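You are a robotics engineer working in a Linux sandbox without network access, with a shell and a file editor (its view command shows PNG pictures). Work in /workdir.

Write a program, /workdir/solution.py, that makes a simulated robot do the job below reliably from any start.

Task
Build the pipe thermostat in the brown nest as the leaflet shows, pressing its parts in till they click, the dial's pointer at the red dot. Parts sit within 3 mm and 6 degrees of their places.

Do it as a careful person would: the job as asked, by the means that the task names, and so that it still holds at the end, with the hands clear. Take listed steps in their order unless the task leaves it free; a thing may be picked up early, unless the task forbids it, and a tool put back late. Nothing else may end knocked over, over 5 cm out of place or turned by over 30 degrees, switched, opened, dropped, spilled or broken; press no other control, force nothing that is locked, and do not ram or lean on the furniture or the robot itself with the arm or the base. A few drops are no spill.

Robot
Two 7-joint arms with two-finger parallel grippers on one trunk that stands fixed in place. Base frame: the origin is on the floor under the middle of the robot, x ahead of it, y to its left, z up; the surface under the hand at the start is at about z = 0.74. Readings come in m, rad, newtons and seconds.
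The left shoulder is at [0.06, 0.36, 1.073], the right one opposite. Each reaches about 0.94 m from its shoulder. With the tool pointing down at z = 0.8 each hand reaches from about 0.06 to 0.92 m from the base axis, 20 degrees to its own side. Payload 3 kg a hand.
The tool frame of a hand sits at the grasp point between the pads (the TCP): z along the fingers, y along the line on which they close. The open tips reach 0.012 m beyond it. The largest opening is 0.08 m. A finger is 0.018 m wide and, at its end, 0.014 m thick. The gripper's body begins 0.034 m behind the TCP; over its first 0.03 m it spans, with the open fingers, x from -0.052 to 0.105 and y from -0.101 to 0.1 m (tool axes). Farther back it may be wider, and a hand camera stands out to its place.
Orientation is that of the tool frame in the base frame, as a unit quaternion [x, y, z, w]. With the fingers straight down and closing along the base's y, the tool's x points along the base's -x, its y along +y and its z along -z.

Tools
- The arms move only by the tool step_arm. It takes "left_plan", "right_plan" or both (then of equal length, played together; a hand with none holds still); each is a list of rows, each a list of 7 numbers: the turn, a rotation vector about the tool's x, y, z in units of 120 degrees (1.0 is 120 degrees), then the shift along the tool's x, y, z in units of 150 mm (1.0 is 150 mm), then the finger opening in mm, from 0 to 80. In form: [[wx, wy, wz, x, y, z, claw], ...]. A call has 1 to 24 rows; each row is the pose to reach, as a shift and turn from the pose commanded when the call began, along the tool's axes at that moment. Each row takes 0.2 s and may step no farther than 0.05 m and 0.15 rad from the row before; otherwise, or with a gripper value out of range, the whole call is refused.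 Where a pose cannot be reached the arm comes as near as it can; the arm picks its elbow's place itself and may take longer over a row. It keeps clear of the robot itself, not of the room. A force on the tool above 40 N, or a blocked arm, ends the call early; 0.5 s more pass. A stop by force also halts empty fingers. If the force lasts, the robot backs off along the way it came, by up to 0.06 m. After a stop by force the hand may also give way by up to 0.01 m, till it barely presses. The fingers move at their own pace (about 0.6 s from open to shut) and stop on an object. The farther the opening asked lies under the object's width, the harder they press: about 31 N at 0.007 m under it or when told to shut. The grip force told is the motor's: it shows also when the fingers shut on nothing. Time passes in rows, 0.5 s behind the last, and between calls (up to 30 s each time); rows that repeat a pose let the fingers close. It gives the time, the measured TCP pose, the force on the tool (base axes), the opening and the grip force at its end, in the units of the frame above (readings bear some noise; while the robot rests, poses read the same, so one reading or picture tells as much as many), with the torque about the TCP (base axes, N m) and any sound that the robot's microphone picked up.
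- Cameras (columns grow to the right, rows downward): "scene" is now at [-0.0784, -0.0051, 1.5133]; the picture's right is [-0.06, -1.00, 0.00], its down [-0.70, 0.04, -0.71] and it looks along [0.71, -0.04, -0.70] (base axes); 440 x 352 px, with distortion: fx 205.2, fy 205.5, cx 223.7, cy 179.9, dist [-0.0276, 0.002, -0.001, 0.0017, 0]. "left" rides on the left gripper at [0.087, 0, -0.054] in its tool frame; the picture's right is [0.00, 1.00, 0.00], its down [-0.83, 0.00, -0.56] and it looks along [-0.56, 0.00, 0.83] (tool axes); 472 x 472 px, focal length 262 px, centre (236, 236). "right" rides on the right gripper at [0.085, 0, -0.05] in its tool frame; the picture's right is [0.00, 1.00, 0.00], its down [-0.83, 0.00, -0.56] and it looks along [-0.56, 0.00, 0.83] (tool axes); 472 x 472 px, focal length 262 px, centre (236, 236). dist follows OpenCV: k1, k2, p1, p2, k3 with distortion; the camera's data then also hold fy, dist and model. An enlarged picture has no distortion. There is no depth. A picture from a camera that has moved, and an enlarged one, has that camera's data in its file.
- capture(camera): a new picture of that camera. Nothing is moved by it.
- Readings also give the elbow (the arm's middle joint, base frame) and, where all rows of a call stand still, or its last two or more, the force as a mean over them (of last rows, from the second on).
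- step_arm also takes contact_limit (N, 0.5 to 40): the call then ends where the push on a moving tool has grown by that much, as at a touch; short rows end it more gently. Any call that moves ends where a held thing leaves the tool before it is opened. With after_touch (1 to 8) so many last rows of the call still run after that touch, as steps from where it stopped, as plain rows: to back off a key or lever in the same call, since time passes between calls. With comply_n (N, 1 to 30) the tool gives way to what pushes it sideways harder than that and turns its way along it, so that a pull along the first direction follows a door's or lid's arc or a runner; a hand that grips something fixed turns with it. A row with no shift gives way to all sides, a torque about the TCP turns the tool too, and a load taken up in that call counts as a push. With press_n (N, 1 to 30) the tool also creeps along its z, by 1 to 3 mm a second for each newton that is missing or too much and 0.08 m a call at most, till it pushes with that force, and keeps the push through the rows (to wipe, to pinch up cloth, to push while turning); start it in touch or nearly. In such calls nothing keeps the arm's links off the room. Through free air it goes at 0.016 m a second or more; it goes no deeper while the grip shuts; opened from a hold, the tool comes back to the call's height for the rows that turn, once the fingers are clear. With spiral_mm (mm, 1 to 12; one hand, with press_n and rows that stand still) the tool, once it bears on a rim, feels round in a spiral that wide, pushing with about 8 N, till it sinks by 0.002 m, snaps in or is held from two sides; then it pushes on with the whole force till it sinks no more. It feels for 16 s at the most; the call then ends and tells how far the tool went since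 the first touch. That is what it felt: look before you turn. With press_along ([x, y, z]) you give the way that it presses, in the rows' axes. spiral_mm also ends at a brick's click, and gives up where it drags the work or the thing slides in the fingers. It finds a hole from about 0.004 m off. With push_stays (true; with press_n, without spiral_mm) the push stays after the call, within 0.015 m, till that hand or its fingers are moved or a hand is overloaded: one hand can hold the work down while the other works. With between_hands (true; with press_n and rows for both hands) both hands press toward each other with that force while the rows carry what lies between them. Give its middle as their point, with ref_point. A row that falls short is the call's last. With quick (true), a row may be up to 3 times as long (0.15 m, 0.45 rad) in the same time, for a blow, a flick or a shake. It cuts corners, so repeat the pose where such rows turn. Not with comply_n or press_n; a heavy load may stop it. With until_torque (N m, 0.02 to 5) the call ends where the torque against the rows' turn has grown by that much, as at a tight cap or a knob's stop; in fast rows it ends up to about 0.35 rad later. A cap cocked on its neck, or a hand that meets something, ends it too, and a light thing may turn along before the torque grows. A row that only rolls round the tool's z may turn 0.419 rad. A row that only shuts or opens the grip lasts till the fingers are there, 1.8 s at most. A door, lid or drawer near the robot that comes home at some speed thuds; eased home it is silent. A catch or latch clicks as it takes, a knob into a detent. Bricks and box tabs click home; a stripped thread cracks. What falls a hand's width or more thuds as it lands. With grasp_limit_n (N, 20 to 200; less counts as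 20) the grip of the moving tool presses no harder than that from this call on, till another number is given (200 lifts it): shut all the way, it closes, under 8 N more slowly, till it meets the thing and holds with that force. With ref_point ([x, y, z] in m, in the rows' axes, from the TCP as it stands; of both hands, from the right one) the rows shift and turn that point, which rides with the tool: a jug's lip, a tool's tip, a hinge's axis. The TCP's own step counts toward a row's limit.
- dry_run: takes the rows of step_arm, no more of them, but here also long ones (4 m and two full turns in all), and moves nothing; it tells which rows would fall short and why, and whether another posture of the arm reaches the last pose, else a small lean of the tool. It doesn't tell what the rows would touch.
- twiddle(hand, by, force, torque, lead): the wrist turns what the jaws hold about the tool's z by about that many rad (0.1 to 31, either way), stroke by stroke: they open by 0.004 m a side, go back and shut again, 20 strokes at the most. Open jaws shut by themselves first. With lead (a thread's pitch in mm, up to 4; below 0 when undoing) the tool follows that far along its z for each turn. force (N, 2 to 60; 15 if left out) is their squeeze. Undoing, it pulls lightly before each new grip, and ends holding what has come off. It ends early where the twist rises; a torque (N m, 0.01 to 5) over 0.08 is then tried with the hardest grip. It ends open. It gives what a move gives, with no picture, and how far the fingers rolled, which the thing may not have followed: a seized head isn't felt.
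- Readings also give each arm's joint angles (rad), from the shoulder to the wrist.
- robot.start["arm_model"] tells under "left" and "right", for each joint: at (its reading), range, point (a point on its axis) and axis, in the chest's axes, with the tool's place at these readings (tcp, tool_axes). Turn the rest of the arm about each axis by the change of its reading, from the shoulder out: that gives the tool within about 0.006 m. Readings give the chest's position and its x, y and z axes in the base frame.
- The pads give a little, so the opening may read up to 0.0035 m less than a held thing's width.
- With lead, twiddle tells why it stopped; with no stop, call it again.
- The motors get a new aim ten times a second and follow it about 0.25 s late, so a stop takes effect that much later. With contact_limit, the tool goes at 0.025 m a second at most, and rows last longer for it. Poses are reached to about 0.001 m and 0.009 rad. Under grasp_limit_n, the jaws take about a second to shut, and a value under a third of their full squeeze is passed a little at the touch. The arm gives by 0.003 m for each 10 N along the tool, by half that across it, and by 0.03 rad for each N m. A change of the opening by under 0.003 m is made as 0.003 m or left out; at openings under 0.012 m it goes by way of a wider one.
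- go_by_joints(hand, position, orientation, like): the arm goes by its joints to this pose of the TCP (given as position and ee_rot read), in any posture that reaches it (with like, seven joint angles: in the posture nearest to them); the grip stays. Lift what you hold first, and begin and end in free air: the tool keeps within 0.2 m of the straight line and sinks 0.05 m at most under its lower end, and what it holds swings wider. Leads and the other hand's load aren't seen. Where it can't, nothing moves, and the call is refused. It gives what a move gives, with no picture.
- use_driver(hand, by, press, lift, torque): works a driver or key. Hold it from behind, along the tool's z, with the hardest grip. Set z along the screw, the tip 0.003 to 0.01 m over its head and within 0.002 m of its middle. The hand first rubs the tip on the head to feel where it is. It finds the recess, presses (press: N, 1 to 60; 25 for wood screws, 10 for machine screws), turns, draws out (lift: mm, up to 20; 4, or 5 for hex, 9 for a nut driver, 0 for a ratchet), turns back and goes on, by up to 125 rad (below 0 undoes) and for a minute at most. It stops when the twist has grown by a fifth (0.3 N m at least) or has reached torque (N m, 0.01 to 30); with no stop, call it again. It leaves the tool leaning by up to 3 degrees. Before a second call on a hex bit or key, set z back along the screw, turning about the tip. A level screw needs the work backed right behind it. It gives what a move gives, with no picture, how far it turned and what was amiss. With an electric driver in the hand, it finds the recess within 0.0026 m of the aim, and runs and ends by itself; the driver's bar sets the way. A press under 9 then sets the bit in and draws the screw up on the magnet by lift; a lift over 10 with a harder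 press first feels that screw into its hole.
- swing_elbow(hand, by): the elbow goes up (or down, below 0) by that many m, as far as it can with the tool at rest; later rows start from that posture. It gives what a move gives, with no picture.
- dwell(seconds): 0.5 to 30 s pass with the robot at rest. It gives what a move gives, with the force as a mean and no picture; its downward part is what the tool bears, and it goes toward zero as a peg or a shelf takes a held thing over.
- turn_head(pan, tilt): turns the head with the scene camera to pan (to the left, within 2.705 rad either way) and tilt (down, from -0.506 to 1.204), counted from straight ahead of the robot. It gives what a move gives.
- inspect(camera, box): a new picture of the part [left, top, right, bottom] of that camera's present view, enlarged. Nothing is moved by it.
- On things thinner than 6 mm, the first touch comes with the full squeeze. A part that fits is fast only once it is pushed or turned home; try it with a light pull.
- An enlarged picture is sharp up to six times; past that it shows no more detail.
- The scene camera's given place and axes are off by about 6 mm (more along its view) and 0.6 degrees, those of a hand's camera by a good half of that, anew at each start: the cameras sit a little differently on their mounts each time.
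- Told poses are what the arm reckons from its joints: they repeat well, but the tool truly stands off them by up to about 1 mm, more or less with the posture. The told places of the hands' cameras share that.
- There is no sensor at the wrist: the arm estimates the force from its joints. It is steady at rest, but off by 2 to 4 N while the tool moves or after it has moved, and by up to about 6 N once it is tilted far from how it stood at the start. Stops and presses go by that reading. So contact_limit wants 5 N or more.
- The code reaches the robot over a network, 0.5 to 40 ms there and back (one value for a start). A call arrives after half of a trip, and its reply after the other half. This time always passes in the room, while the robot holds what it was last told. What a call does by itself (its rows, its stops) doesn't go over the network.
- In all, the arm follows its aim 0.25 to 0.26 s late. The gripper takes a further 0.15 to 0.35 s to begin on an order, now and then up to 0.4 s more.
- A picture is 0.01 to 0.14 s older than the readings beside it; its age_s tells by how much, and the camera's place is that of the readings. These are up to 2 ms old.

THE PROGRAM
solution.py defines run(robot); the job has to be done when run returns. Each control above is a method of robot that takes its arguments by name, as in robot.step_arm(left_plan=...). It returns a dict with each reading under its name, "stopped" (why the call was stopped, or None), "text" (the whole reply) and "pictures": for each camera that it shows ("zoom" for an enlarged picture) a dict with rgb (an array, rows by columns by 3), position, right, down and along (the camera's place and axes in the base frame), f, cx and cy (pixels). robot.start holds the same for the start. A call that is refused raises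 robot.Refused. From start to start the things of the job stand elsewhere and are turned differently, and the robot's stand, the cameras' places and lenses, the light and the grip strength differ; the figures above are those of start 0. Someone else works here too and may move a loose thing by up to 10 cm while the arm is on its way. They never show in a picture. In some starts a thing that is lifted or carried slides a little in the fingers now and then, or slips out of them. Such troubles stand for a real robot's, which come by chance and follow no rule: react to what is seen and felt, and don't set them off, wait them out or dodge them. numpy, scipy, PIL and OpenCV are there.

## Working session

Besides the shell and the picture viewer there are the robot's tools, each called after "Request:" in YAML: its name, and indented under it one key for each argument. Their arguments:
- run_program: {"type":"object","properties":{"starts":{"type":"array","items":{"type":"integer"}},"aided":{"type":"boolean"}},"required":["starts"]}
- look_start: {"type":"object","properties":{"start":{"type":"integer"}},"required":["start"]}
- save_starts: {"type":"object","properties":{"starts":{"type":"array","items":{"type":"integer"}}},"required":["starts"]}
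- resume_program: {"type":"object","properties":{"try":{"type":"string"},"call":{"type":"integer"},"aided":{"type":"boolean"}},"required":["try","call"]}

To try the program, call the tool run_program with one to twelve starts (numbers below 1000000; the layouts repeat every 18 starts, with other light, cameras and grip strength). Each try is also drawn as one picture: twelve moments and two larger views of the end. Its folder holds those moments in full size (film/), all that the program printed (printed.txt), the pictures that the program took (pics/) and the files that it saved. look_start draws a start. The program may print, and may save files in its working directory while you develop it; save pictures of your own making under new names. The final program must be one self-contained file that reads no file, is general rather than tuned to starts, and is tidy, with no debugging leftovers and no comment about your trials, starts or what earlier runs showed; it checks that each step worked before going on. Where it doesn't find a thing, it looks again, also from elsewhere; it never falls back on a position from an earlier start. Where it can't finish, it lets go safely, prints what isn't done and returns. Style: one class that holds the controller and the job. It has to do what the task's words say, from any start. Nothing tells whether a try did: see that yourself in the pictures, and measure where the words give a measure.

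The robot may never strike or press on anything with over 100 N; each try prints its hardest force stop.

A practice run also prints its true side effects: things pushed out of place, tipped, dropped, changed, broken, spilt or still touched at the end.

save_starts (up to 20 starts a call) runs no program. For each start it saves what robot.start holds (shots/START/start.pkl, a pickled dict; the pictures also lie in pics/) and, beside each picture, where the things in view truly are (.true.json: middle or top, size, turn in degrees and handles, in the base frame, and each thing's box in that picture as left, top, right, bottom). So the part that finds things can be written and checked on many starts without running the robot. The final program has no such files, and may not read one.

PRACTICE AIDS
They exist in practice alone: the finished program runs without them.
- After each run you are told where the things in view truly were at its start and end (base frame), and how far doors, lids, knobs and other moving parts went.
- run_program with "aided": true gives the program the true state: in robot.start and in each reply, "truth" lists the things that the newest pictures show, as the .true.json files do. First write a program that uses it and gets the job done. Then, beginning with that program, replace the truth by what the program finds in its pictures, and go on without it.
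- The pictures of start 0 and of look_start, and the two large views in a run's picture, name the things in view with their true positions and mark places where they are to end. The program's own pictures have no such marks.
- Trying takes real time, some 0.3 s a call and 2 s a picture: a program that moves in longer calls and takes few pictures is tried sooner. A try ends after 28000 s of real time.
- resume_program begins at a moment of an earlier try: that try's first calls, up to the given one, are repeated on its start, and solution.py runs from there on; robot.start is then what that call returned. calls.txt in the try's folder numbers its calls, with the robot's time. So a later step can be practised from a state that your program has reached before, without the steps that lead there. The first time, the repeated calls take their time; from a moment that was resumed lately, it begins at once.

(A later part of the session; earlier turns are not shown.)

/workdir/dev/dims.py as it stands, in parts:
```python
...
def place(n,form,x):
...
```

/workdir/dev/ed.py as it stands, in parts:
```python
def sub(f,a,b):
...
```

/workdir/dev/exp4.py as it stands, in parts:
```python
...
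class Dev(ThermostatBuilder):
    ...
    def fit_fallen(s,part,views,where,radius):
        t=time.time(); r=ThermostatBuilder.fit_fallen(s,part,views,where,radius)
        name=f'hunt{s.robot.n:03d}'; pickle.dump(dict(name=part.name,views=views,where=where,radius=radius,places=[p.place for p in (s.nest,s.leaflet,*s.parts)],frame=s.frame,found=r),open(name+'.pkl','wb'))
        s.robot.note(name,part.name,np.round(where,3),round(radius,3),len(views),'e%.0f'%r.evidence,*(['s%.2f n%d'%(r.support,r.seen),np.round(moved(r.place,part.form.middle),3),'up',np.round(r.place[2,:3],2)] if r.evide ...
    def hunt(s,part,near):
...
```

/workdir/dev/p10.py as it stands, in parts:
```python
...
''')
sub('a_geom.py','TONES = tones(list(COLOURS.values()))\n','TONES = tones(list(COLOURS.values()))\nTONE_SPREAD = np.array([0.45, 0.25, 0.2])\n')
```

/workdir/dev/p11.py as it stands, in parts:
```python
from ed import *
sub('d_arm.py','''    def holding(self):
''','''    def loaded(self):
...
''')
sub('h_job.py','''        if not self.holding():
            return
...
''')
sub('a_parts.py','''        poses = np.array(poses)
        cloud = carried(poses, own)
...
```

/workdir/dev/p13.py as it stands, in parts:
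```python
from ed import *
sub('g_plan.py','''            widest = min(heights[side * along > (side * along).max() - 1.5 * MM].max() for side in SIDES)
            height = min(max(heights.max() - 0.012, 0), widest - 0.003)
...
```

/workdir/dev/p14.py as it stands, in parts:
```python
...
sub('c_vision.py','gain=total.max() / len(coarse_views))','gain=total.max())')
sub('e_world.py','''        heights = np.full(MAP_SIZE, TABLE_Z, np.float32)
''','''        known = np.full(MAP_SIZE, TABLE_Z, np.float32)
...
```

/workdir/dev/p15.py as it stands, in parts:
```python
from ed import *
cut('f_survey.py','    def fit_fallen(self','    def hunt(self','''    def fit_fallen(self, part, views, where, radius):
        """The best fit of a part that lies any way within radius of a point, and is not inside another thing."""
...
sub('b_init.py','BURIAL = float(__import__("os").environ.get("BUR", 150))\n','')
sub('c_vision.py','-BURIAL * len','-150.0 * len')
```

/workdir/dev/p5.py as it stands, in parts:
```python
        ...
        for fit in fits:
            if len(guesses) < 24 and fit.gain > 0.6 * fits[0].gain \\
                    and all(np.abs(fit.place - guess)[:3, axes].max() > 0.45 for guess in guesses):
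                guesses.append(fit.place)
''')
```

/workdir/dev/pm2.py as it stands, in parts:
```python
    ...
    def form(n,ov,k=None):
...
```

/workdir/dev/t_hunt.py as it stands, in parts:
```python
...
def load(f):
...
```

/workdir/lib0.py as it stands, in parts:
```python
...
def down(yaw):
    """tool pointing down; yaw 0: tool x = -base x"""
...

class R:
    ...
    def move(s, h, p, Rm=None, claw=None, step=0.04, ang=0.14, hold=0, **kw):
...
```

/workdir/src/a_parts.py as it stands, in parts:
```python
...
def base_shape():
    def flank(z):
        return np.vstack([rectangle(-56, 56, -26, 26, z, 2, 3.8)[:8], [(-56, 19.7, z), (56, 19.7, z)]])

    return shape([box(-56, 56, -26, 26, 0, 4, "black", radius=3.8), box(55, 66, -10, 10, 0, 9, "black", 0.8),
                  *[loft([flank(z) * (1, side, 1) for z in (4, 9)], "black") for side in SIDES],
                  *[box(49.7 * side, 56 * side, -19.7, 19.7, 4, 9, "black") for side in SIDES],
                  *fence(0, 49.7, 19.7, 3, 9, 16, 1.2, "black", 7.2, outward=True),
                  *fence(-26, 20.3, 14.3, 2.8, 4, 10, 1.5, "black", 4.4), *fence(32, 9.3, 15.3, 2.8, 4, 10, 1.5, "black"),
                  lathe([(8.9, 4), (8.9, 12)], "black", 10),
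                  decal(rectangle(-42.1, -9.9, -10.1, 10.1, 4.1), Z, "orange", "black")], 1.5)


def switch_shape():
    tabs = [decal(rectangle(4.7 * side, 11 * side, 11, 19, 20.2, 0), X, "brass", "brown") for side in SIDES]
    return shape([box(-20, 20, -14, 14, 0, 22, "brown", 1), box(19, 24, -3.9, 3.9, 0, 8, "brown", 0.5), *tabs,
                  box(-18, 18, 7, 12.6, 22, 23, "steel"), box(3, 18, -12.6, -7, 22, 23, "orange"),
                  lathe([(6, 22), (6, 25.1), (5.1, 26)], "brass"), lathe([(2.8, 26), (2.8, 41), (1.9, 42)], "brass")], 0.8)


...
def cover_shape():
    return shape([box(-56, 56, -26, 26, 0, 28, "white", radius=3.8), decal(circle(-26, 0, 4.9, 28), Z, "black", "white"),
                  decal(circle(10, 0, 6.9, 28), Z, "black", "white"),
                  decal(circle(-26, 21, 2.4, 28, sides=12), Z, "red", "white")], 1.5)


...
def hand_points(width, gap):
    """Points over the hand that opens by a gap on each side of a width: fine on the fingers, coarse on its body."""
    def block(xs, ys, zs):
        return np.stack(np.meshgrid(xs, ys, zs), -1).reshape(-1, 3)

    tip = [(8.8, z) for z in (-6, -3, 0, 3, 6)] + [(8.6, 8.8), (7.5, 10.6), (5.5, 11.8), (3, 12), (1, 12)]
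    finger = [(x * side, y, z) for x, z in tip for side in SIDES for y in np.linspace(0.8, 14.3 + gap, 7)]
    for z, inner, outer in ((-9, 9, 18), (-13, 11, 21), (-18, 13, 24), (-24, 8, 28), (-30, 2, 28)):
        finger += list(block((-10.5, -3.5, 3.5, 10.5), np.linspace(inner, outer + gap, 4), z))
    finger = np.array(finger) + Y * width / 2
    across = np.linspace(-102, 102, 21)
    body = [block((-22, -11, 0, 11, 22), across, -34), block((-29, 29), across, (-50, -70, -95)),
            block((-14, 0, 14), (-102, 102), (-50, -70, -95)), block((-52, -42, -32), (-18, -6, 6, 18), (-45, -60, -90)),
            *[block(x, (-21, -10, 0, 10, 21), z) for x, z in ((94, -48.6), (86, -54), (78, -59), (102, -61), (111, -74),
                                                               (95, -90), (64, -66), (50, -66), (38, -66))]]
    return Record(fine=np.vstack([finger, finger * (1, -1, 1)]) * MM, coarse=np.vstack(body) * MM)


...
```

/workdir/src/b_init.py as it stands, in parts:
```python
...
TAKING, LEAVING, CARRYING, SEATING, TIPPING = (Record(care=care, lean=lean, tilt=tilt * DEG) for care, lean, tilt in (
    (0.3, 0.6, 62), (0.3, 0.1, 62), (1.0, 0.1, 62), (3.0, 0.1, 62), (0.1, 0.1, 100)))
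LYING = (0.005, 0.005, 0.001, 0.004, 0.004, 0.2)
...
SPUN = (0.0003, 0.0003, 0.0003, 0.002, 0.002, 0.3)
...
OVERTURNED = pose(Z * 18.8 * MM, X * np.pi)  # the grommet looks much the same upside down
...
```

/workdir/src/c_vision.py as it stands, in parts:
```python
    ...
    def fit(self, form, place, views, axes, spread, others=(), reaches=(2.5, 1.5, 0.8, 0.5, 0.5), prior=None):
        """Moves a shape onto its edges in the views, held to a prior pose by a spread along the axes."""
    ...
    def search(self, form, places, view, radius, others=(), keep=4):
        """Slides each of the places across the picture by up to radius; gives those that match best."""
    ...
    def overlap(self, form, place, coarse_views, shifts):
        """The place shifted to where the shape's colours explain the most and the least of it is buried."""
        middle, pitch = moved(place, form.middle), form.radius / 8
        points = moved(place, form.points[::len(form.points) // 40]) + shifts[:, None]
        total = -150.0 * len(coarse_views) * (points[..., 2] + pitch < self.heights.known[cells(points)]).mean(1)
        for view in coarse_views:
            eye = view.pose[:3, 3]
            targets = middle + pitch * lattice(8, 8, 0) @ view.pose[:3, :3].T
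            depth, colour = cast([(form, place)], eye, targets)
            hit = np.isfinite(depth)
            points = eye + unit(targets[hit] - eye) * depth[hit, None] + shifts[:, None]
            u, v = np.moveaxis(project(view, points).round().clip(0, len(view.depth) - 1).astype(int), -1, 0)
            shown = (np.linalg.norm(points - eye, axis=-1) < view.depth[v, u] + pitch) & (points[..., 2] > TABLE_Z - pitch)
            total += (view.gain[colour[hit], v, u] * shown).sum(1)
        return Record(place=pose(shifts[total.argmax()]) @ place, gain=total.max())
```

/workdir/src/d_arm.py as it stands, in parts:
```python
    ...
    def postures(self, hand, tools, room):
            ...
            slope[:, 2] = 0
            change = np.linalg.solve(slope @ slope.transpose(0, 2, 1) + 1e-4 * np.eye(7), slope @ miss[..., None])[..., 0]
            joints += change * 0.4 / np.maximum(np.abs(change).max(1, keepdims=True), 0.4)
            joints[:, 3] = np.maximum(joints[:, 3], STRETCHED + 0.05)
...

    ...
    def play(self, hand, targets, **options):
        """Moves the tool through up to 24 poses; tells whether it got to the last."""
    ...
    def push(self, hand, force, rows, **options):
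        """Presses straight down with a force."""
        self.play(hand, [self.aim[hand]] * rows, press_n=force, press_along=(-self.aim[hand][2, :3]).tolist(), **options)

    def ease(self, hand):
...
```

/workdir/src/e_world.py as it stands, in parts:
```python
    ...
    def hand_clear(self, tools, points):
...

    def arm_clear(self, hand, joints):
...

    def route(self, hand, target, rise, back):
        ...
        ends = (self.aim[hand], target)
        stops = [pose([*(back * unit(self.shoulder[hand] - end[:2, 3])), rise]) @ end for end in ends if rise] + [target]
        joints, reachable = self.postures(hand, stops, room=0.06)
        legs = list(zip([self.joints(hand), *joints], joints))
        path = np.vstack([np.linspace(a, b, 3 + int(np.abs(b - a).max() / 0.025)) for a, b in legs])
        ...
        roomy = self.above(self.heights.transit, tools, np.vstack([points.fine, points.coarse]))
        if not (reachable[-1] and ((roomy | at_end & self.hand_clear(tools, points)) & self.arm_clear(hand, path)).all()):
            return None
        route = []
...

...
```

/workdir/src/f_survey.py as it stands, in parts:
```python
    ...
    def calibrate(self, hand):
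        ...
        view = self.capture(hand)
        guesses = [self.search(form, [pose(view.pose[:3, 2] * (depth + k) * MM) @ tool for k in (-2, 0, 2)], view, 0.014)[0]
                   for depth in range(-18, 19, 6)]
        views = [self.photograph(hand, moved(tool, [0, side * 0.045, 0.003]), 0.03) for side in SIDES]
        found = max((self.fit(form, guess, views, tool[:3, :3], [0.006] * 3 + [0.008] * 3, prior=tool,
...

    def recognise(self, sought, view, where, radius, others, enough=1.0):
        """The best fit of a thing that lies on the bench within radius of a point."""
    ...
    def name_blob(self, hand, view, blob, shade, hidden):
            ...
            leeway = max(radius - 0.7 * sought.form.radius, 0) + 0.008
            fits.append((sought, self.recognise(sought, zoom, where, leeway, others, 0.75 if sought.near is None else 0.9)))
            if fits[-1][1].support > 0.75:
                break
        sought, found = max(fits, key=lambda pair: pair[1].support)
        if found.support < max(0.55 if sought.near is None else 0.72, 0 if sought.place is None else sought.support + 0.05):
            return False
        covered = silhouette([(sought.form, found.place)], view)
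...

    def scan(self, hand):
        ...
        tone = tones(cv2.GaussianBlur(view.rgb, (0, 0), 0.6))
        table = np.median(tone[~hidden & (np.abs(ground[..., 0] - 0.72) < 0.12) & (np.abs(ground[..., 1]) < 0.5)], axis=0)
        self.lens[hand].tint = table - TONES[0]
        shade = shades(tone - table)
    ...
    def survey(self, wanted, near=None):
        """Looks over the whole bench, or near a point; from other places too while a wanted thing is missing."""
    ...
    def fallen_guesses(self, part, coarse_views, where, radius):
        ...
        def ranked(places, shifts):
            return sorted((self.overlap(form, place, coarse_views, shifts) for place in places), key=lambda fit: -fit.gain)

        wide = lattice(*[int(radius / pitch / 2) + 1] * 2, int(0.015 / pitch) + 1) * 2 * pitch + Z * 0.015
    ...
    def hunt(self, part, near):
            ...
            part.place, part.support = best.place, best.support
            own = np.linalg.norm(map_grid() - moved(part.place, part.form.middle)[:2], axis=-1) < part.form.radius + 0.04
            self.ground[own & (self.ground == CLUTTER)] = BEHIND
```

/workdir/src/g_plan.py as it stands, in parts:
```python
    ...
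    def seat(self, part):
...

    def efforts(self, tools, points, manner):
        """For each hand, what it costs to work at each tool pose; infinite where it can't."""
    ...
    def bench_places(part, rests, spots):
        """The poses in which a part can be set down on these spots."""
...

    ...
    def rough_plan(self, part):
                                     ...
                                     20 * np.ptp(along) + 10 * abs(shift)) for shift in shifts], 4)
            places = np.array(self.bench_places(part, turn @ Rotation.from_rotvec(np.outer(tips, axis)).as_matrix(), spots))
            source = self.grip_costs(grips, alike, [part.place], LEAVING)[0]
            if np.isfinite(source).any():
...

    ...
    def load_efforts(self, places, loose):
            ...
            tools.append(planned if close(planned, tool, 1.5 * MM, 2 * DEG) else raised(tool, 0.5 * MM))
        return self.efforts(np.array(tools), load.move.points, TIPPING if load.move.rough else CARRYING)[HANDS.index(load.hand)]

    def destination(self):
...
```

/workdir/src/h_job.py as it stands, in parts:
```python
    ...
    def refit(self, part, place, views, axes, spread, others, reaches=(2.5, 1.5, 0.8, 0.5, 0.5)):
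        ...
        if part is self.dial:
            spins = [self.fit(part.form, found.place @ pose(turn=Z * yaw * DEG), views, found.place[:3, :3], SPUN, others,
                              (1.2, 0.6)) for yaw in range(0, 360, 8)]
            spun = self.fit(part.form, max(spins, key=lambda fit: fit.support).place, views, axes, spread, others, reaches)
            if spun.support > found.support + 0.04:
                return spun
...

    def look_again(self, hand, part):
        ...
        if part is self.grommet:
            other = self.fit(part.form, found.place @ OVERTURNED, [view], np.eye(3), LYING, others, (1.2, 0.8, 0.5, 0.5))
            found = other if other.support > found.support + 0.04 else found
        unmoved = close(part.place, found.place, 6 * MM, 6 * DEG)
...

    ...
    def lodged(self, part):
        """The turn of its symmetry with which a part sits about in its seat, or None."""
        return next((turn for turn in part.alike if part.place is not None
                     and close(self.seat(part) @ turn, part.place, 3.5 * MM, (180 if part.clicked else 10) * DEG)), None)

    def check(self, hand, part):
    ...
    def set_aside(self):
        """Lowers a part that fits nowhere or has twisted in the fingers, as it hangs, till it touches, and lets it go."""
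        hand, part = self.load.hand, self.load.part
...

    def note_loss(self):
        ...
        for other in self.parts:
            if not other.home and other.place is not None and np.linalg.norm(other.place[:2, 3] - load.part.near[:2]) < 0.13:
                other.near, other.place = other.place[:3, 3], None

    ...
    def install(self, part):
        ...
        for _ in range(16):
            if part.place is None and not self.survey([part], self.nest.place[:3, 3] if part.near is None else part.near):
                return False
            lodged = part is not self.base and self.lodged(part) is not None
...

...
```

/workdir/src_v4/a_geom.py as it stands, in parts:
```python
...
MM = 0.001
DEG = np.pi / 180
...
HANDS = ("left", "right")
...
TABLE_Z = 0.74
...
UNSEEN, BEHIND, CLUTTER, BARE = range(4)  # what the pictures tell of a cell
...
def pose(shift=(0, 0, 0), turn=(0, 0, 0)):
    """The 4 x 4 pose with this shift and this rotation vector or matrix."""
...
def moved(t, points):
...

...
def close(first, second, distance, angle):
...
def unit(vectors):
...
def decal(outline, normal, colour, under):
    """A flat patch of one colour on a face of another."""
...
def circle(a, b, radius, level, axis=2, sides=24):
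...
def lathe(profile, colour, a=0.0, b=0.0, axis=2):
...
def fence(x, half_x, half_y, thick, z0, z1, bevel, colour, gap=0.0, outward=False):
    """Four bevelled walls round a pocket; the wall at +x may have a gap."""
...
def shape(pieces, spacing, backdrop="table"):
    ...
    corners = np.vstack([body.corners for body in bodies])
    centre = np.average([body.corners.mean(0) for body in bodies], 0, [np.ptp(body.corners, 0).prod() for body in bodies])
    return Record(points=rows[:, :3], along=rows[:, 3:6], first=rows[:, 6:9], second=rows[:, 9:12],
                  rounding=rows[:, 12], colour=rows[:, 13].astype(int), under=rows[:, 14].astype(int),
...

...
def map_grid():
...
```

```bash
cd /workdir/dev; cat > p16.py <<'EOF'
from ed import *
sub('a_geom.py','''    centre = np.average([body.corners.mean(0) for body in bodies], 0, [np.ptp(body.corners, 0).prod() for body in bodies])
''','''    volumes = [np.ptp(body.corners, 0).prod() for body in bodies]
    centre = np.average([body.corners.mean(0) for body in bodies], 0, volumes)
''')
sub('a_parts.py','''4, 10, 1.5, "black", 4.4), *fence(32''','''4, 10, 1.5, "black", 4.4),
                  *fence(32''')
sub('a_parts.py','''(5.1, 26)], "brass"), lathe(''','''(5.1, 26)], "brass"),
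                  lathe(''')
sub('a_parts.py','''"white", radius=3.8), decal(circle(-26, 0''','''"white", radius=3.8),
                  decal(circle(-26, 0''')
sub('a_parts.py','''    body = [block((-22, -11, 0, 11, 22), across, -34), block((-29, 29), across, (-50, -70, -95)),
            block((-14, 0, 14), (-102, 102), (-50, -70, -95)), block((-52, -42, -32), (-18, -6, 6, 18), (-45, -60, -90)),
            *[block(x, (-21, -10, 0, 10, 21), z) for x, z in ((94, -48.6), (86, -54), (78, -59), (102, -61), (111, -74),
                                                               (95, -90), (64, -66), (50, -66), (38, -66))]]
''','''    camera = [(94, -48.6), (86, -54), (78, -59), (102, -61), (111, -74), (95, -90), (64, -66), (50, -66), (38, -66)]
    body = [block((-22, -11, 0, 11, 22), across, -34), block((-29, 29), across, (-50, -70, -95)),
            block((-14, 0, 14), (-102, 102), (-50, -70, -95)),
            block((-52, -42, -32), (-18, -6, 6, 18), (-45, -60, -90)),
            *[block(x, (-21, -10, 0, 10, 21), z) for x, z in camera]]
''')
sub('c_vision.py','''            shown = (np.linalg.norm(points - eye, axis=-1) < view.depth[v, u] + pitch) & (points[..., 2] > TABLE_Z - pitch)
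            total += (view.gain[colour[hit], v, u] * shown).sum(1)
''','''            shown = np.linalg.norm(points - eye, axis=-1) < view.depth[v, u] + pitch
            total += (view.gain[colour[hit], v, u] * shown * (points[..., 2] > TABLE_Z - pitch)).sum(1)
''')
sub('d_arm.py','''            change = np.linalg.solve(slope @ slope.transpose(0, 2, 1) + 1e-4 * np.eye(7), slope @ miss[..., None])[..., 0]
''','''            damped = slope @ slope.transpose(0, 2, 1) + 1e-4 * np.eye(7)
            change = np.linalg.solve(damped, slope @ miss[..., None])[..., 0]
''')
sub('d_arm.py','''        self.play(hand, [self.aim[hand]] * rows, press_n=force, press_along=(-self.aim[hand][2, :3]).tolist(), **options)
''','''        down = -self.aim[hand][2, :3]
        self.play(hand, [self.aim[hand]] * rows, press_n=force, press_along=down.tolist(), **options)
''')
sub('e_world.py','''        stops = [pose([*(back * unit(self.shoulder[hand] - end[:2, 3])), rise]) @ end for end in ends if rise] + [target]
''','''        stops = [pose([*(back * unit(self.shoulder[hand] - end[:2, 3])), rise]) @ end for end in ends if rise]
        stops.append(target)
''')
sub('e_world.py','''        if not (reachable[-1] and ((roomy | at_end & self.hand_clear(tools, points)) & self.arm_clear(hand, path)).all()):
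''','''        clear = (roomy | at_end & self.hand_clear(tools, points)) & self.arm_clear(hand, path)
        if not (reachable[-1] and clear.all()):
''')
sub('f_survey.py','''        guesses = [self.search(form, [pose(view.pose[:3, 2] * (depth + k) * MM) @ tool for k in (-2, 0, 2)], view, 0.014)[0]
                   for depth in range(-18, 19, 6)]
''','''        depths = (np.arange(-18, 19, 6)[:, None] + (-2, 0, 2)) * MM
        guesses = [self.search(form, [pose(view.pose[:3, 2] * depth) @ tool for depth in row], view, 0.014)[0]
                   for row in depths]
''')
sub('f_survey.py','''            if (sought.place is None or sought.support < 0.8) and (shade[blob] == own).sum() * cell > 0.3 * size[0] * size[1] \\
                    and 0.55 * sought.form.radius < radius < sought.form.radius + 0.06:
''','''            if ((sought.place is None or sought.support < 0.8)
                    and (shade[blob] == own).sum() * cell > 0.3 * size[0] * size[1]
                    and 0.55 * sought.form.radius < radius < sought.form.radius + 0.06):
''')
sub('f_survey.py','''            fits.append((sought, self.recognise(sought, zoom, where, leeway, others, 0.75 if sought.near is None else 0.9)))
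''','''            enough = 0.75 if sought.near is None else 0.9
            fits.append((sought, self.recognise(sought, zoom, where, leeway, others, enough)))
''')
sub('f_survey.py','''        if found.support < max(0.55 if sought.near is None else 0.72, 0 if sought.place is None else sought.support + 0.05):
''','''        least = 0.55 if sought.near is None else 0.72
        if found.support < least or sought.place is not None and found.support < sought.support + 0.05:
''')
sub('f_survey.py','''        table = np.median(tone[~hidden & (np.abs(ground[..., 0] - 0.72) < 0.12) & (np.abs(ground[..., 1]) < 0.5)], axis=0)
''','''        central = (np.abs(ground[..., 0] - 0.72) < 0.12) & (np.abs(ground[..., 1]) < 0.5)
        table = np.median(tone[central & ~hidden], axis=0)
''')
sub('f_survey.py','''            return sorted((self.overlap(form, place, coarse_views, shifts) for place in places), key=lambda fit: -fit.gain)
''','''            overlaps = [self.overlap(form, place, coarse_views, shifts) for place in places]
            return sorted(overlaps, key=lambda fit: -fit.gain)
''')
sub('f_survey.py','''            if len(guesses) < 24 and fit.gain > 0.6 * fits[0].gain \\
                    and all(np.abs(fit.place - guess)[:3, axes].max() > 0.45 for guess in guesses):
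''','''            if (len(guesses) < 24 and fit.gain > 0.6 * fits[0].gain
                    and all(np.abs(fit.place - guess)[:3, axes].max() > 0.45 for guess in guesses)):
''')
sub('f_survey.py','''            own = np.linalg.norm(map_grid() - moved(part.place, part.form.middle)[:2], axis=-1) < part.form.radius + 0.04
            self.ground[own & (self.ground == CLUTTER)] = BEHIND
''','''            apart = np.linalg.norm(map_grid() - moved(part.place, part.form.middle)[:2], axis=-1)
            self.ground[(apart < part.form.radius + 0.04) & (self.ground == CLUTTER)] = BEHIND
''')
sub('g_plan.py','''            places = np.array(self.bench_places(part, turn @ Rotation.from_rotvec(np.outer(tips, axis)).as_matrix(), spots))
''','''            rests = turn @ Rotation.from_rotvec(np.outer(tips, axis)).as_matrix()
            places = np.array(self.bench_places(part, rests, spots))
''')
sub('g_plan.py','''        return self.efforts(np.array(tools), load.move.points, TIPPING if load.move.rough else CARRYING)[HANDS.index(load.hand)]
''','''        manner = TIPPING if load.move.rough else CARRYING
        return self.efforts(np.array(tools), load.move.points, manner)[HANDS.index(load.hand)]
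''')
sub('h_job.py','''            spins = [self.fit(part.form, found.place @ pose(turn=Z * yaw * DEG), views, found.place[:3, :3], SPUN, others,
                              (1.2, 0.6)) for yaw in range(0, 360, 8)]
            spun = self.fit(part.form, max(spins, key=lambda fit: fit.support).place, views, axes, spread, others, reaches)
''','''            spins = [found.place @ pose(turn=Z * yaw * DEG) for yaw in range(0, 360, 8)]
            best = max((self.fit(part.form, spin, views, spin[:3, :3], SPUN, others, (1.2, 0.6)) for spin in spins),
                       key=lambda fit: fit.support)
            spun = self.fit(part.form, best.place, views, axes, spread, others, reaches)
''')
sub('h_job.py','''            other = self.fit(part.form, found.place @ OVERTURNED, [view], np.eye(3), LYING, others, (1.2, 0.8, 0.5, 0.5))
''','''            overturned = found.place @ OVERTURNED
            other = self.fit(part.form, overturned, [view], np.eye(3), LYING, others, (1.2, 0.8, 0.5, 0.5))
''')
sub('h_job.py','''        return next((turn for turn in part.alike if part.place is not None
                     and close(self.seat(part) @ turn, part.place, 3.5 * MM, (180 if part.clicked else 10) * DEG)), None)
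''','''        angle = (180 if part.clicked else 10) * DEG
        return next((turn for turn in part.alike if close(self.seat(part) @ turn, part.place, 3.5 * MM, angle)), None)
''')
sub('h_job.py','"""Lowers a part that fits nowhere or has twisted in the fingers, as it hangs, till it touches, and lets it go."""','"""Lowers a part that fits nowhere or has twisted in the fingers till it touches the bench, and lets it go."""')
sub('h_job.py','''            if not other.home and other.place is not None and np.linalg.norm(other.place[:2, 3] - load.part.near[:2]) < 0.13:
''','''            if (not other.home and other.place is not None
                    and np.linalg.norm(other.place[:2, 3] - load.part.near[:2]) < 0.13):
''')
sub('h_job.py','''            if part.place is None and not self.survey([part], self.nest.place[:3, 3] if part.near is None else part.near):
''','''            near = self.nest.place[:3, 3] if part.near is None else part.near
            if part.place is None and not self.survey([part], near):
''')
EOF
python p16.py; cd ..; awk 'length>120{print FILENAME": "FNR": "length}' src/*.py; grep -n '\\$' src/*.py; sed -i "s/if r.evidence else \[\]/if r.evidence>0 else []/" dev/exp4.py; python dev/build.py proxy exp4; cd dev; python t_plan.py 18 19
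```

```text
1713 lines
18: [bas l w45 10/13>10/90 SEAT] [swi l w40 -35/-55>55/-120 ] [swi l w40 0/-120>0/0 SEAT] [ter r w30 -35/65>55/-90 ] [ter r w18 0/0>0/-180 SEAT] [pil l w12 -30/-158>60/30 ] [pil r w12 0/-150>0/90 SEAT] [gro r w20 0/65>0/-90 SEAT] [cov r w52 0/157>0/90 SEAT] [dia r w31 -10/147>-10/45 SEAT] True 19s
19: [pil l w12 -20/-70>-20/0 ] [bas l w45 0/-80>0/90 SEAT] [swi l w40 -35/18>55/90 ] [swi l w40 0/-90>0/-180 SEAT] [ter l w22 0/96>0/-30 ] [ter l w30 -35/-120>55/30 ] [ter l w18 0/-60>0/0 SEAT] [pil l w12 -30/0>60/30 ] [pil l w12 0/-135>0/90 SEAT] [gro r w20 -10/100>-10/90 SEAT] [cov l w52 0/1>0/90 SEAT] [dia r w31 -20/177>-20/30 SEAT] True 30s
```

Request:
run_program:
  starts: [85,86,87,89,90,91,92,93,94,95,96,97]

```text
start 85: the program ran to its end; ended at 996 s after 488 calls; force stops 0; side effects: none; picture: runs/031_start85/film.png
truly, at the start (base frame, m): black base shell middle [0.76, 0.213, 0.748], turned 139.0 degrees; brown bimetal switch middle [0.83, -0.148, 0.754], turned 172.0 degrees; white terminal block middle [0.786, 0.356, 0.749], turned 157.0 degrees; black cable grommet middle [0.668, -0.013, 0.749], turned -85.0 degrees; cream cover middle [0.753, -0.256, 0.754], turned 76.0 degrees; black dial middle [0.604, -0.234, 0.747], turned 95.0 degrees; yellow test lead middle [0.669, -0.57, 0.742]; red test lead middle [0.673, -0.66, 0.742]
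truly, at the end (base frame, m): black base shell middle [0.77, -0.02, 0.758], turned -90.0 degrees; brown bimetal switch middle [0.77, 0.009, 0.775], turned -90.0 degrees; white terminal block middle [0.77, -0.047, 0.765], turned 90.0 degrees; orange pilot light middle [0.77, -0.025, 0.773], turned -169.0 degrees; black cable grommet middle [0.771, -0.071, 0.769], turned -90.0 degrees; cream cover middle [0.77, -0.015, 0.773], turned -90.0 degrees; black dial middle [0.77, 0.011, 0.795], turned -90.0 degrees; yellow test lead middle [0.669, -0.57, 0.742]
The thermostat is built.
home 1111111 1494s

start 86: the program ran to its end; ended at 485 s after 299 calls; force stops 0; side effects: none; picture: runs/031_start86/film.png
truly, at the start (base frame, m): black base shell middle [0.615, 0.048, 0.748], turned 84.0 degrees; brown bimetal switch middle [0.748, 0.368, 0.754], turned -90.0 degrees; white terminal block middle [0.625, 0.162, 0.749], turned -12.0 degrees; orange pilot light middle [0.729, 0.182, 0.746], turned 112.0 degrees; black cable grommet middle [0.769, -0.128, 0.749], turned 5.0 degrees; cream cover middle [0.681, -0.146, 0.754], turned 24.0 degrees; black dial middle [0.711, -0.307, 0.747], turned -112.0 degrees; yellow test lead middle [0.669, -0.52, 0.742]
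truly, at the end (base frame, m): black base shell middle [0.77, 0.03, 0.758], turned -90.0 degrees; white terminal block middle [0.77, 0.003, 0.765], turned 90.0 degrees; orange pilot light middle [0.77, 0.025, 0.773], turned 108.0 degrees; black cable grommet middle [0.77, -0.021, 0.769], turned -90.0 degrees; cream cover middle [0.77, 0.035, 0.773], turned -90.0 degrees; black dial middle [0.771, 0.061, 0.795], turned -91.0 degrees; yellow test lead middle [0.669, -0.52, 0.742]
The thermostat is built.
home 1111111 712s

start 87: the program ran to its end; ended at 609 s after 363 calls; force stops 0; side effects: none; picture: runs/031_start87/film.png
truly, at the start (base frame, m): black base shell middle [0.793, 0.368, 0.748], turned -164.0 degrees; brown bimetal switch middle [0.799, 0.239, 0.754], turned 83.0 degrees; white terminal block middle [0.709, 0.26, 0.749], turned 33.0 degrees; orange pilot light middle [0.864, -0.18, 0.746], turned -84.0 degrees; black cable grommet middle [0.761, -0.21, 0.749], turned -37.0 degrees; cream cover middle [0.663, -0.103, 0.754], turned 125.0 degrees; black dial middle [0.822, -0.122, 0.747], turned 45.0 degrees
truly, at the end (base frame, m): black base shell middle [0.77, 0.08, 0.758], turned -90.0 degrees; brown bimetal switch middle [0.77, 0.109, 0.775], turned -90.0 degrees; white terminal block middle [0.77, 0.053, 0.765], turned -90.0 degrees; orange pilot light middle [0.77, 0.075, 0.773], turned -92.0 degrees; black cable grommet middle [0.77, 0.03, 0.769], turned -90.0 degrees; cream cover middle [0.77, 0.085, 0.773], turned -90.0 degrees; black dial middle [0.77, 0.111, 0.795], turned -90.0 degrees; yellow test lead middle [0.669, -0.47, 0.742]; red test lead middle [0.673, -0.56, 0.742]
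The thermostat is built.
home 1111111 854s

start 89: the program ran to its end; ended at 404 s after 257 calls; force stops 0; side effects: none; picture: runs/031_start89/film.png
truly, at the start (base frame, m): black base shell middle [0.805, 0.206, 0.748], turned -163.0 degrees; brown bimetal switch middle [0.616, 0.162, 0.754], turned -98.0 degrees; white terminal block middle [0.77, 0.339, 0.749], turned -35.0 degrees; orange pilot light middle [0.845, -0.095, 0.746], turned 11.0 degrees; black cable grommet middle [0.835, -0.14, 0.749], turned 175.0 degrees; cream cover middle [0.654, -0.212, 0.754], turned 163.0 degrees; black dial middle [0.82, -0.391, 0.747], turned -117.0 degrees
truly, at the end (base frame, m): black base shell middle [0.77, -0.021, 0.758], turned -90.0 degrees; brown bimetal switch middle [0.77, 0.008, 0.775], turned -90.0 degrees; white terminal block middle [0.77, -0.048, 0.765], turned 90.0 degrees; orange pilot light middle [0.77, -0.026, 0.773], turned -89.0 degrees; black cable grommet middle [0.77, -0.071, 0.769], turned -90.0 degrees; cream cover middle [0.77, -0.016, 0.773], turned -90.0 degrees; black dial middle [0.77, 0.01, 0.795], turned -91.0 degrees; yellow test lead middle [0.669, -0.57, 0.742]
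The thermostat is built.
home 1111111 624s

start 90: the program ran to its end; ended at 375 s after 243 calls; force stops 0; side effects: none; picture: runs/031_start90/film.png
truly, at the start (base frame, m): black base shell middle [0.733, 0.208, 0.748], turned -167.0 degrees; brown bimetal switch middle [0.844, 0.358, 0.754], turned -146.0 degrees; white terminal block middle [0.64, -0.034, 0.749], turned -127.0 degrees; orange pilot light middle [0.58, -0.018, 0.746], turned -158.0 degrees; black cable grommet middle [0.663, -0.148, 0.749], turned 65.0 degrees; cream cover middle [0.8, -0.394, 0.754], turned -23.0 degrees; black dial middle [0.737, -0.225, 0.747], turned 12.0 degrees; yellow test lead middle [0.669, -0.57, 0.742]; yellow sample thermostat middle [0.782, -0.548, 0.745], turned -90.0 degrees; yellow test plug middle [0.779, -0.592, 0.745], turned -90.0 degrees; red test lead middle [0.673, -0.66, 0.742]; red sample thermostat middle [0.79, -0.638, 0.745], turned -90.0 degrees
truly, at the end (base frame, m): black base shell middle [0.77, -0.021, 0.758], turned -90.0 degrees; brown bimetal switch middle [0.77, 0.008, 0.775], turned -90.0 degrees; orange pilot light middle [0.77, -0.026, 0.773], turned -90.0 degrees; black cable grommet middle [0.77, -0.071, 0.769], turned -90.0 degrees; cream cover middle [0.77, -0.016, 0.773], turned -90.0 degrees; black dial middle [0.77, 0.01, 0.795], turned -92.0 degrees; yellow test lead middle [0.669, -0.57, 0.742]
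The thermostat is built.
home 1111111 565s

start 91: the program ran to its end; ended at 472 s after 290 calls; force stops 0; side effects: none; picture: runs/031_start91/film.png
truly, at the start (base frame, m): black base shell middle [0.667, 0.37, 0.748], turned 100.0 degrees; brown bimetal switch middle [0.81, 0.266, 0.754], turned -72.0 degrees; white terminal block middle [0.787, 0.338, 0.749], turned 10.0 degrees; orange pilot light middle [0.867, 0.047, 0.746], turned -70.0 degrees; black cable grommet middle [0.677, -0.321, 0.749], turned -80.0 degrees; cream cover middle [0.674, -0.07, 0.754], turned -179.0 degrees; black dial middle [0.76, -0.174, 0.747], turned 57.0 degrees; yellow test lead middle [0.669, -0.47, 0.742]; yellow sample thermostat middle [0.782, -0.448, 0.745], turned -90.0 degrees
truly, at the end (base frame, m): black base shell middle [0.77, 0.08, 0.758], turned -90.0 degrees; brown bimetal switch middle [0.77, 0.109, 0.775], turned -90.0 degrees; white terminal block middle [0.77, 0.053, 0.765], turned -90.0 degrees; orange pilot light middle [0.77, 0.075, 0.773], turned -75.0 degrees; black cable grommet middle [0.77, 0.03, 0.769], turned -90.0 degrees; cream cover middle [0.77, 0.085, 0.773], turned -90.0 degrees; black dial middle [0.77, 0.111, 0.795], turned -91.0 degrees; yellow test lead middle [0.669, -0.47, 0.742]; red test lead middle [0.673, -0.56, 0.742]
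The thermostat is built.
home 1111111 704s

start 92: the program ran to its end; ended at 508 s after 303 calls; force stops 0; side effects: none; picture: runs/031_start92/film.png
truly, at the start (base frame, m): black base shell middle [0.777, 0.259, 0.748], turned -163.0 degrees; brown bimetal switch middle [0.879, 0.352, 0.754], turned 118.0 degrees; white terminal block middle [0.632, 0.16, 0.749], turned -31.0 degrees; orange pilot light middle [0.605, 0.068, 0.746], turned -95.0 degrees; black cable grommet middle [0.756, -0.064, 0.749], turned -82.0 degrees; cream cover middle [0.724, -0.167, 0.754], turned 143.0 degrees; black dial middle [0.862, -0.291, 0.747], turned -26.0 degrees; yellow test lead middle [0.669, -0.47, 0.742]; yellow sample thermostat middle [0.782, -0.448, 0.745], turned -90.0 degrees; yellow test plug middle [0.78, -0.492, 0.745], turned -90.0 degrees; red test lead middle [0.673, -0.56, 0.742]; red sample thermostat middle [0.79, -0.538, 0.745], turned -90.0 degrees
truly, at the end (base frame, m): black base shell middle [0.77, 0.079, 0.758], turned -90.0 degrees; brown bimetal switch middle [0.77, 0.108, 0.775], turned -90.0 degrees; white terminal block middle [0.77, 0.052, 0.765], turned -90.0 degrees; orange pilot light middle [0.77, 0.074, 0.773], turned -70.0 degrees; black cable grommet middle [0.77, 0.029, 0.769], turned -90.0 degrees; cream cover middle [0.77, 0.084, 0.773], turned -90.0 degrees; black dial middle [0.77, 0.11, 0.795], turned -91.0 degrees; yellow test lead middle [0.669, -0.47, 0.742]; red test lead middle [0.673, -0.56, 0.742]
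The thermostat is built.
home 1111111 708s

start 93: the program ran to its end; ended at 459 s after 277 calls; force stops 0; side effects: none; picture: runs/031_start93/film.png
truly, at the start (base frame, m): black base shell middle [0.789, 0.346, 0.748], turned 42.0 degrees; brown bimetal switch middle [0.617, 0.105, 0.754], turned 163.0 degrees; white terminal block middle [0.726, 0.254, 0.749], turned -180.0 degrees; orange pilot light middle [0.766, -0.242, 0.746], turned -157.0 degrees; black cable grommet middle [0.827, -0.164, 0.749], turned 136.0 degrees; cream cover middle [0.689, -0.166, 0.754], turned 23.0 degrees; black dial middle [0.823, -0.324, 0.747], turned -38.0 degrees; yellow test lead middle [0.669, -0.57, 0.742]; yellow sample thermostat middle [0.782, -0.548, 0.745], turned -90.0 degrees; yellow test plug middle [0.779, -0.592, 0.745], turned -90.0 degrees
truly, at the end (base frame, m): black base shell middle [0.77, -0.021, 0.758], turned -90.0 degrees; brown bimetal switch middle [0.77, 0.008, 0.775], turned -90.0 degrees; white terminal block middle [0.77, -0.048, 0.765], turned 90.0 degrees; orange pilot light middle [0.77, -0.026, 0.773], turned -105.0 degrees; black cable grommet middle [0.77, -0.071, 0.769], turned -90.0 degrees; cream cover middle [0.77, -0.016, 0.773], turned -90.0 degrees; black dial middle [0.77, 0.01, 0.795], turned -91.0 degrees; yellow test lead middle [0.669, -0.57, 0.742]
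The thermostat is built.
home 1111111 671s

start 94: the program ran to its end; ended at 404 s after 263 calls; force stops 0; side effects: none; picture: runs/031_start94/film.png
truly, at the start (base frame, m): black base shell middle [0.671, 0.143, 0.748], turned -21.0 degrees; brown bimetal switch middle [0.848, 0.094, 0.754], turned -89.0 degrees; white terminal block middle [0.783, 0.132, 0.749], turned -107.0 degrees; orange pilot light middle [0.814, -0.235, 0.746], turned -39.0 degrees; cream cover middle [0.632, -0.092, 0.754], turned -12.0 degrees; black dial middle [0.74, -0.298, 0.747], turned -98.0 degrees; red test lead middle [0.673, -0.66, 0.742]; yellow test lead middle [0.669, -0.57, 0.742]
truly, at the end (base frame, m): black base shell middle [0.77, -0.021, 0.758], turned -90.0 degrees; brown bimetal switch middle [0.771, 0.008, 0.775], turned -90.0 degrees; white terminal block middle [0.77, -0.048, 0.765], turned 90.0 degrees; orange pilot light middle [0.77, -0.026, 0.773], turned 87.0 degrees; black cable grommet middle [0.77, -0.071, 0.769], turned -90.0 degrees; cream cover middle [0.77, -0.016, 0.773], turned -90.0 degrees; black dial middle [0.771, 0.01, 0.795], turned -91.0 degrees; yellow test lead middle [0.669, -0.57, 0.742]
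The thermostat is built.
home 1111111 619s

start 95: the program ran to its end; ended at 539 s after 311 calls; force stops 0; side effects: none; picture: runs/031_start95/film.png
truly, at the start (base frame, m): black base shell middle [0.823, 0.324, 0.748], turned 38.0 degrees; brown bimetal switch middle [0.678, 0.078, 0.754], turned 178.0 degrees; white terminal block middle [0.83, 0.23, 0.749], turned -61.0 degrees; orange pilot light middle [0.829, -0.082, 0.746], turned 119.0 degrees; black cable grommet middle [0.79, -0.028, 0.749], turned 17.0 degrees; cream cover middle [0.716, -0.116, 0.754], turned -170.0 degrees; black dial middle [0.687, -0.22, 0.747], turned -127.0 degrees; yellow test lead middle [0.669, -0.47, 0.742]; yellow sample thermostat middle [0.782, -0.448, 0.745], turned -90.0 degrees
truly, at the end (base frame, m): black base shell middle [0.77, 0.08, 0.758], turned -90.0 degrees; brown bimetal switch middle [0.77, 0.109, 0.775], turned -90.0 degrees; white terminal block middle [0.77, 0.053, 0.765], turned -90.0 degrees; orange pilot light middle [0.77, 0.075, 0.773], turned -6.0 degrees; black cable grommet middle [0.77, 0.029, 0.769], turned -90.0 degrees; cream cover middle [0.77, 0.085, 0.773], turned -90.0 degrees; black dial middle [0.77, 0.111, 0.795], turned -92.0 degrees; yellow test lead middle [0.669, -0.47, 0.742]; red test lead middle [0.673, -0.56, 0.742]
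The thermostat is built.
home 1111111 783s

start 96: the program ran to its end; ended at 594 s after 354 calls; force stops 0; side effects: none; picture: runs/031_start96/film.png
truly, at the start (base frame, m): black base shell middle [0.626, 0.28, 0.748], turned 127.0 degrees; brown bimetal switch middle [0.803, 0.362, 0.754], turned 120.0 degrees; white terminal block middle [0.749, 0.24, 0.749], turned 89.0 degrees; orange pilot light middle [0.783, -0.245, 0.746], turned 79.0 degrees; black cable grommet middle [0.872, -0.013, 0.749], turned 43.0 degrees; cream cover middle [0.649, 0.105, 0.754], turned -111.0 degrees; black dial middle [0.715, -0.144, 0.747], turned -128.0 degrees; yellow test lead middle [0.669, -0.47, 0.742]; yellow sample thermostat middle [0.782, -0.448, 0.745], turned -90.0 degrees
truly, at the end (base frame, m): black base shell middle [0.77, 0.079, 0.758], turned -90.0 degrees; brown bimetal switch middle [0.77, 0.108, 0.775], turned -90.0 degrees; white terminal block middle [0.77, 0.052, 0.765], turned -90.0 degrees; orange pilot light middle [0.77, 0.074, 0.773], turned -91.0 degrees; black cable grommet middle [0.77, 0.029, 0.769], turned -90.0 degrees; cream cover middle [0.77, 0.084, 0.773], turned -90.0 degrees; black dial middle [0.77, 0.11, 0.795], turned -91.0 degrees; yellow test lead middle [0.669, -0.47, 0.742]; red test lead middle [0.673, -0.56, 0.742]
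The thermostat is built.
home 1111111 800s

start 97: the program ran to its end; ended at 442 s after 288 calls; force stops 0; side effects: none; picture: runs/031_start97/film.png
truly, at the start (base frame, m): black base shell middle [0.814, 0.192, 0.748], turned 60.0 degrees; brown bimetal switch middle [0.848, 0.049, 0.754], turned 112.0 degrees; white terminal block middle [0.678, 0.189, 0.749], turned -123.0 degrees; orange pilot light middle [0.68, -0.075, 0.746], turned 122.0 degrees; black cable grommet middle [0.69, -0.007, 0.749], turned 151.0 degrees; cream cover middle [0.819, -0.381, 0.754], turned 155.0 degrees; black dial middle [0.69, -0.17, 0.747], turned -26.0 degrees
truly, at the end (base frame, m): black base shell middle [0.77, -0.021, 0.758], turned -90.0 degrees; brown bimetal switch middle [0.77, 0.008, 0.775], turned -90.0 degrees; white terminal block middle [0.77, -0.048, 0.765], turned 90.0 degrees; orange pilot light middle [0.77, -0.026, 0.773], turned -89.0 degrees; black cable grommet middle [0.77, -0.071, 0.769], turned -90.0 degrees; cream cover middle [0.77, -0.016, 0.773], turned -90.0 degrees; black dial middle [0.77, 0.01, 0.795], turned -91.0 degrees; yellow test lead middle [0.669, -0.57, 0.742]
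The thermostat is built.
home 1111111 698s
```

```bash
cd /workdir; python dev/sumr.py 031 | sed -e 's/ok([^)]*)/ok/g' | cut -c1-1100; cat dev/drops.py
```

```text
1_start85 survey |bas l45/10S ok s0.79 |swi r44/25 |swi l40/-35 LOOK0.07@109 survey |swi l40/55 |swi l40/-0S ok s0.82 |ter l30/-0 DROP@190 TRAVEL@191 survey |ter l18/0 |ter r18/55 |ter r18/0S ok s0.98 |pil r12/20 |pil l12/-30 |pil r12/0S DROP@348 TRAVEL@349 survey |pil l12/-35 |pil r12/-0S ok s1.00 |gro l19/0 DROP@439 survey |gro r20/-10S ok s0.69 |cov r52/0S ok s0.98 |dia r31/10S DROP@539 TRAVEL@540 HUNT<387 dial [ 0.653 -0.208  0.75 ] 0.012 3 e209 s0.87 n420 [ 0.652 -0.208  0.747] up [ 0. -0. -1.] 42s> survey |dia r32/-20R LOOK0.65@579 LOOK0.63@580 TRAVEL@619 HUNT<421 dial [ 0.594 -0.001  0.75 ] 0.014 3 e182 s0.64 n516 [0.595 0.001 0.755] up [-0.75 -0.66 -0.  ] 31s> survey |dia r31/45R |dia r34/45R |dia r31/45R |dia r31/45R survey |dia r31/-10S ok s0.95/-7.2° s0.95/0.1° |dia l31/-0S ADJUST s0.92/0.0° s0.91/0.1° 

1_start86 survey |bas l45/10S ok s0.81 |swi l44/-0 |swi r40/-35 |swi l40/-0S ok s0.84 |ter r30/-35 |ter l18/0S ok s0.98 |pil l37/0 |pil r12/-30 |pil l12/0S ok s0.93 |gro r20/10S ok s0.94 |cov l52/10S ok s0.97 |dia r31/-10S ok s0.88/-0.9° s0.87/-0.0° 

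1_start87 SURVEY ['base shell'] HUNT<062 base shell [0.805 0.348 0.75 ] 0.014 3 e1427 s0.85 n879 [0.793 0.369 0.747] up [-0.  0.  1.] 17s> survey |bas l45/-0S ok s0.87 |swi l44/0 LOOK0.02@133 survey |swi l44/10 |swi l40/-35 DROP@175 TRAVEL@176 survey |swi l40/55 |swi l40/-0S p7 ok s0.83 |ter l30/-35 |ter l18/-0S p7 spiral@302 STOP:in row 4 (left hand): it sank and bears again, or is held from@302 ok s0.97 |pil r37/-15 LOAD0.59[1, 0, 2, 1, -1, -1]@330 |pil l12/-30 |pil l12/0S ok s0.98 |gro r20/10S ok s0.93 |cov l52/0S ok s0.97 |dia r31/-10 |dia l31/0S ok s0.88/-0.1° s0.88/0.2° 

1_start89 survey |bas l45/10S ok s0.86 |swi r40/-35 |swi l40/0S ok s0.88 |ter l30/0 |ter r30/-35 |ter r18/0S ok s0.97 |pil r12/-30 LOAD0.9[0, 0, 2, 0, 0, 0]@228 |pil r12/0S ok s0.99 |gro r20/10S ok s0.96 |cov r52/-0S ok s0.97 |dia r31/-10S ok s0.88/-1.0° s0.88/-0.3° 

1_start90 survey |bas l45/-10S ok s0.70 |swi l40/-35 |swi l40/0S ok s0.92 |ter r30/-35 |ter r18/0S ok s0.98 |pil l12/-30 |pil r12/0S LOAD0.48[0, 0, 0, 0, 0, 0]@232 ok s0.98 |gro r20/10S ok s0.95 |cov r52/-0S ok s0.97 |dia r31/-10S ok s0.91/-1.4° s0.89/0.4° 

1_start91 survey |pil l37/35 |bas l45/-0S ok s0.90 |swi l40/-35 |swi l40/-0S p7 ok s0.85 |ter l22/-0 |ter l30/-35 |ter l18/-0S ok s0.97 |pil r12/-30 |pil l12/0S ok s0.98 |gro r20/10S ok s0.94 |cov l52/0S LOOK0.03@352 survey |cov l52/10S ok s0.98 |dia r31/-20S ok s0.92/-0.5° s0.91/-0.1° 

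1_start92 survey |bas l45/0S ok s0.91 |swi l44/45 REFUSED@88 |swi r40/-35 |swi l40/0S ok s0.92 |ter r30/-35 |ter l18/0S LOAD0.42[0, 0, 0, 0, -1, 0]@196 ok s0.97 |pil l37/-0 |pil r12/-30 |pil l12/0S ok s0.98 |gro r20/10S ok s0.95 |cov l52/20S ok s0.97 |dia r31/10 |dia l31/0S ok s0.93/-0.8° s0.93/0.4° 

1_start93 survey |bas l45/10S ok s0.87 |swi l40/55 |swi l40/0S ok s0.90 |ter l22/0 |ter r30/-35 |ter r18/0S ok s0.98 |pil r37/-0 |pil l12/-30 |pil r12/0S ok s0.99 |gro r20/10S ok s0.96 |cov r52/0S ok s0.96 |dia r31/-10S ok s0.94/-1.3° s0.94/0.3° 

1_start94 survey |bas r45/0S ok s0.89 |swi l44/25 |swi l40/-35 |swi l40/-0S ok s0.83 |ter l30/-35 |ter r18/0S p7 ok s0.98 |pil r12/-30 |pil r12/-0S ok s0.99 |gro r20/-0S ok s0.58 |cov r52/0S ok s0.98 |dia r31/-10S ok s0.89/-0.8° s0.89/-0.5° 

1_start95 survey |gro l19/-20 LOAD0.22[0, 0, 1, 0, -6, -1]@52 SLID[0, 0, 0, 0, 0, 0]@53 |bas l45/0S ok s0.98 |swi l40/-35 |swi l40/-0S ok s0.82 |ter l22/-10 |ter l30/-35 |ter l18/-0S LOAD0.9[1, 0, 3, 0, 0, 0]@213 ok s0.98 |pil r37/15 |pil r12/-30 |pil l12/0S |pil l12/-0S ok s1.00 survey |gro l20/-30R |gro l20/10S ok s0.98 |cov l52/10S ok s0.99 |dia l31/-25S ok s0.96/-2.4° s0.96/0.0° 

1_start96 survey |bas l45/0S ok s0.88 |swi l44/0 |swi r40/-35 LOAD0.97[-1, 0, 2, 0, -5, 0]@128 |swi l40/0S ok s0.93 |ter l22/0 |ter l30/-35 |ter l18/-0S DROP@232 TRAVEL@233 survey |ter l18/-0S heard: thud | stopped (left ha@254 DROP@254 TRAVEL@255 survey |ter l30/0S DROP@286 HUNT<209 terminal block [0.765 0.053 0.765] 0.015 3 e474 s0.83 n912 [0.77  0.051 0.766] up [0.   0.01 1.  ] 28s> survey |ter l18/-0S ADJUST ok s0.98 |pil r12/-30 |pil l12/0S ok s0.98 |gro r20/-35 |gro r20/-10S ok s0.70 |cov l52/0S p7 ok s0.97 |dia l31/20S ok s0.91/-0.4° s0.91/0.2° 

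1_start97 survey |bas l45/-10S ok s0.74 |swi l40/25 SLID[2, 0, 1, 2, 0, -5]@85 DROP@87 TRAVEL@88 survey |swi l40/25 |swi l40/-0S ok s0.82 |ter l30/-35 |ter r18/0S p7 ok s0.97 |pil r12/-30 |pil r12/0S p7 ok s1.00 |gro r20/0S LOAD0.99[2, 0, -2, 0, 5, 0]@294 LOAD0.99[2, 0, -2, 0, 6, 0]@328 ok s0.57 |cov r52/0S DROP@359 survey |cov r52/0S ok s0.96 |dia r31/-10S ok s0.90/-1.3° s0.90/-0.2° 

import glob,re,sys
for d in sorted(sum([glob.glob('/workdir/runs/'+a+'_*') for a in sys.argv[1:]],[])):
    try: L=open(d+'/log.txt').read().split('\n')
    except: continue
    plan=''; n=0; out=[]; g='';t0=0; prev=0; fresh=False
    for i,l in enumerate(L):
        if l.startswith('## plan'): plan=' '.join(l.split()[2:3]+[w for w in l.split() if re.match(r'w\d+',w)]); fresh=True
        m=re.search(r'-> t([\d.]+).* w([\d.]+) g(\d+)',l)
        if m and fresh and int(m[3])>15 and float(m[2])>5: n+=1; g=m[3]; t0=float(m[1]); fresh=False
        if 'left the tool' in l: out.append(f"#{n} {plan} {l.split()[1][:4]} +{float(m[1])-t0:.1f}s")
    print(d[14:],'grips',n,'g',g,out)
```

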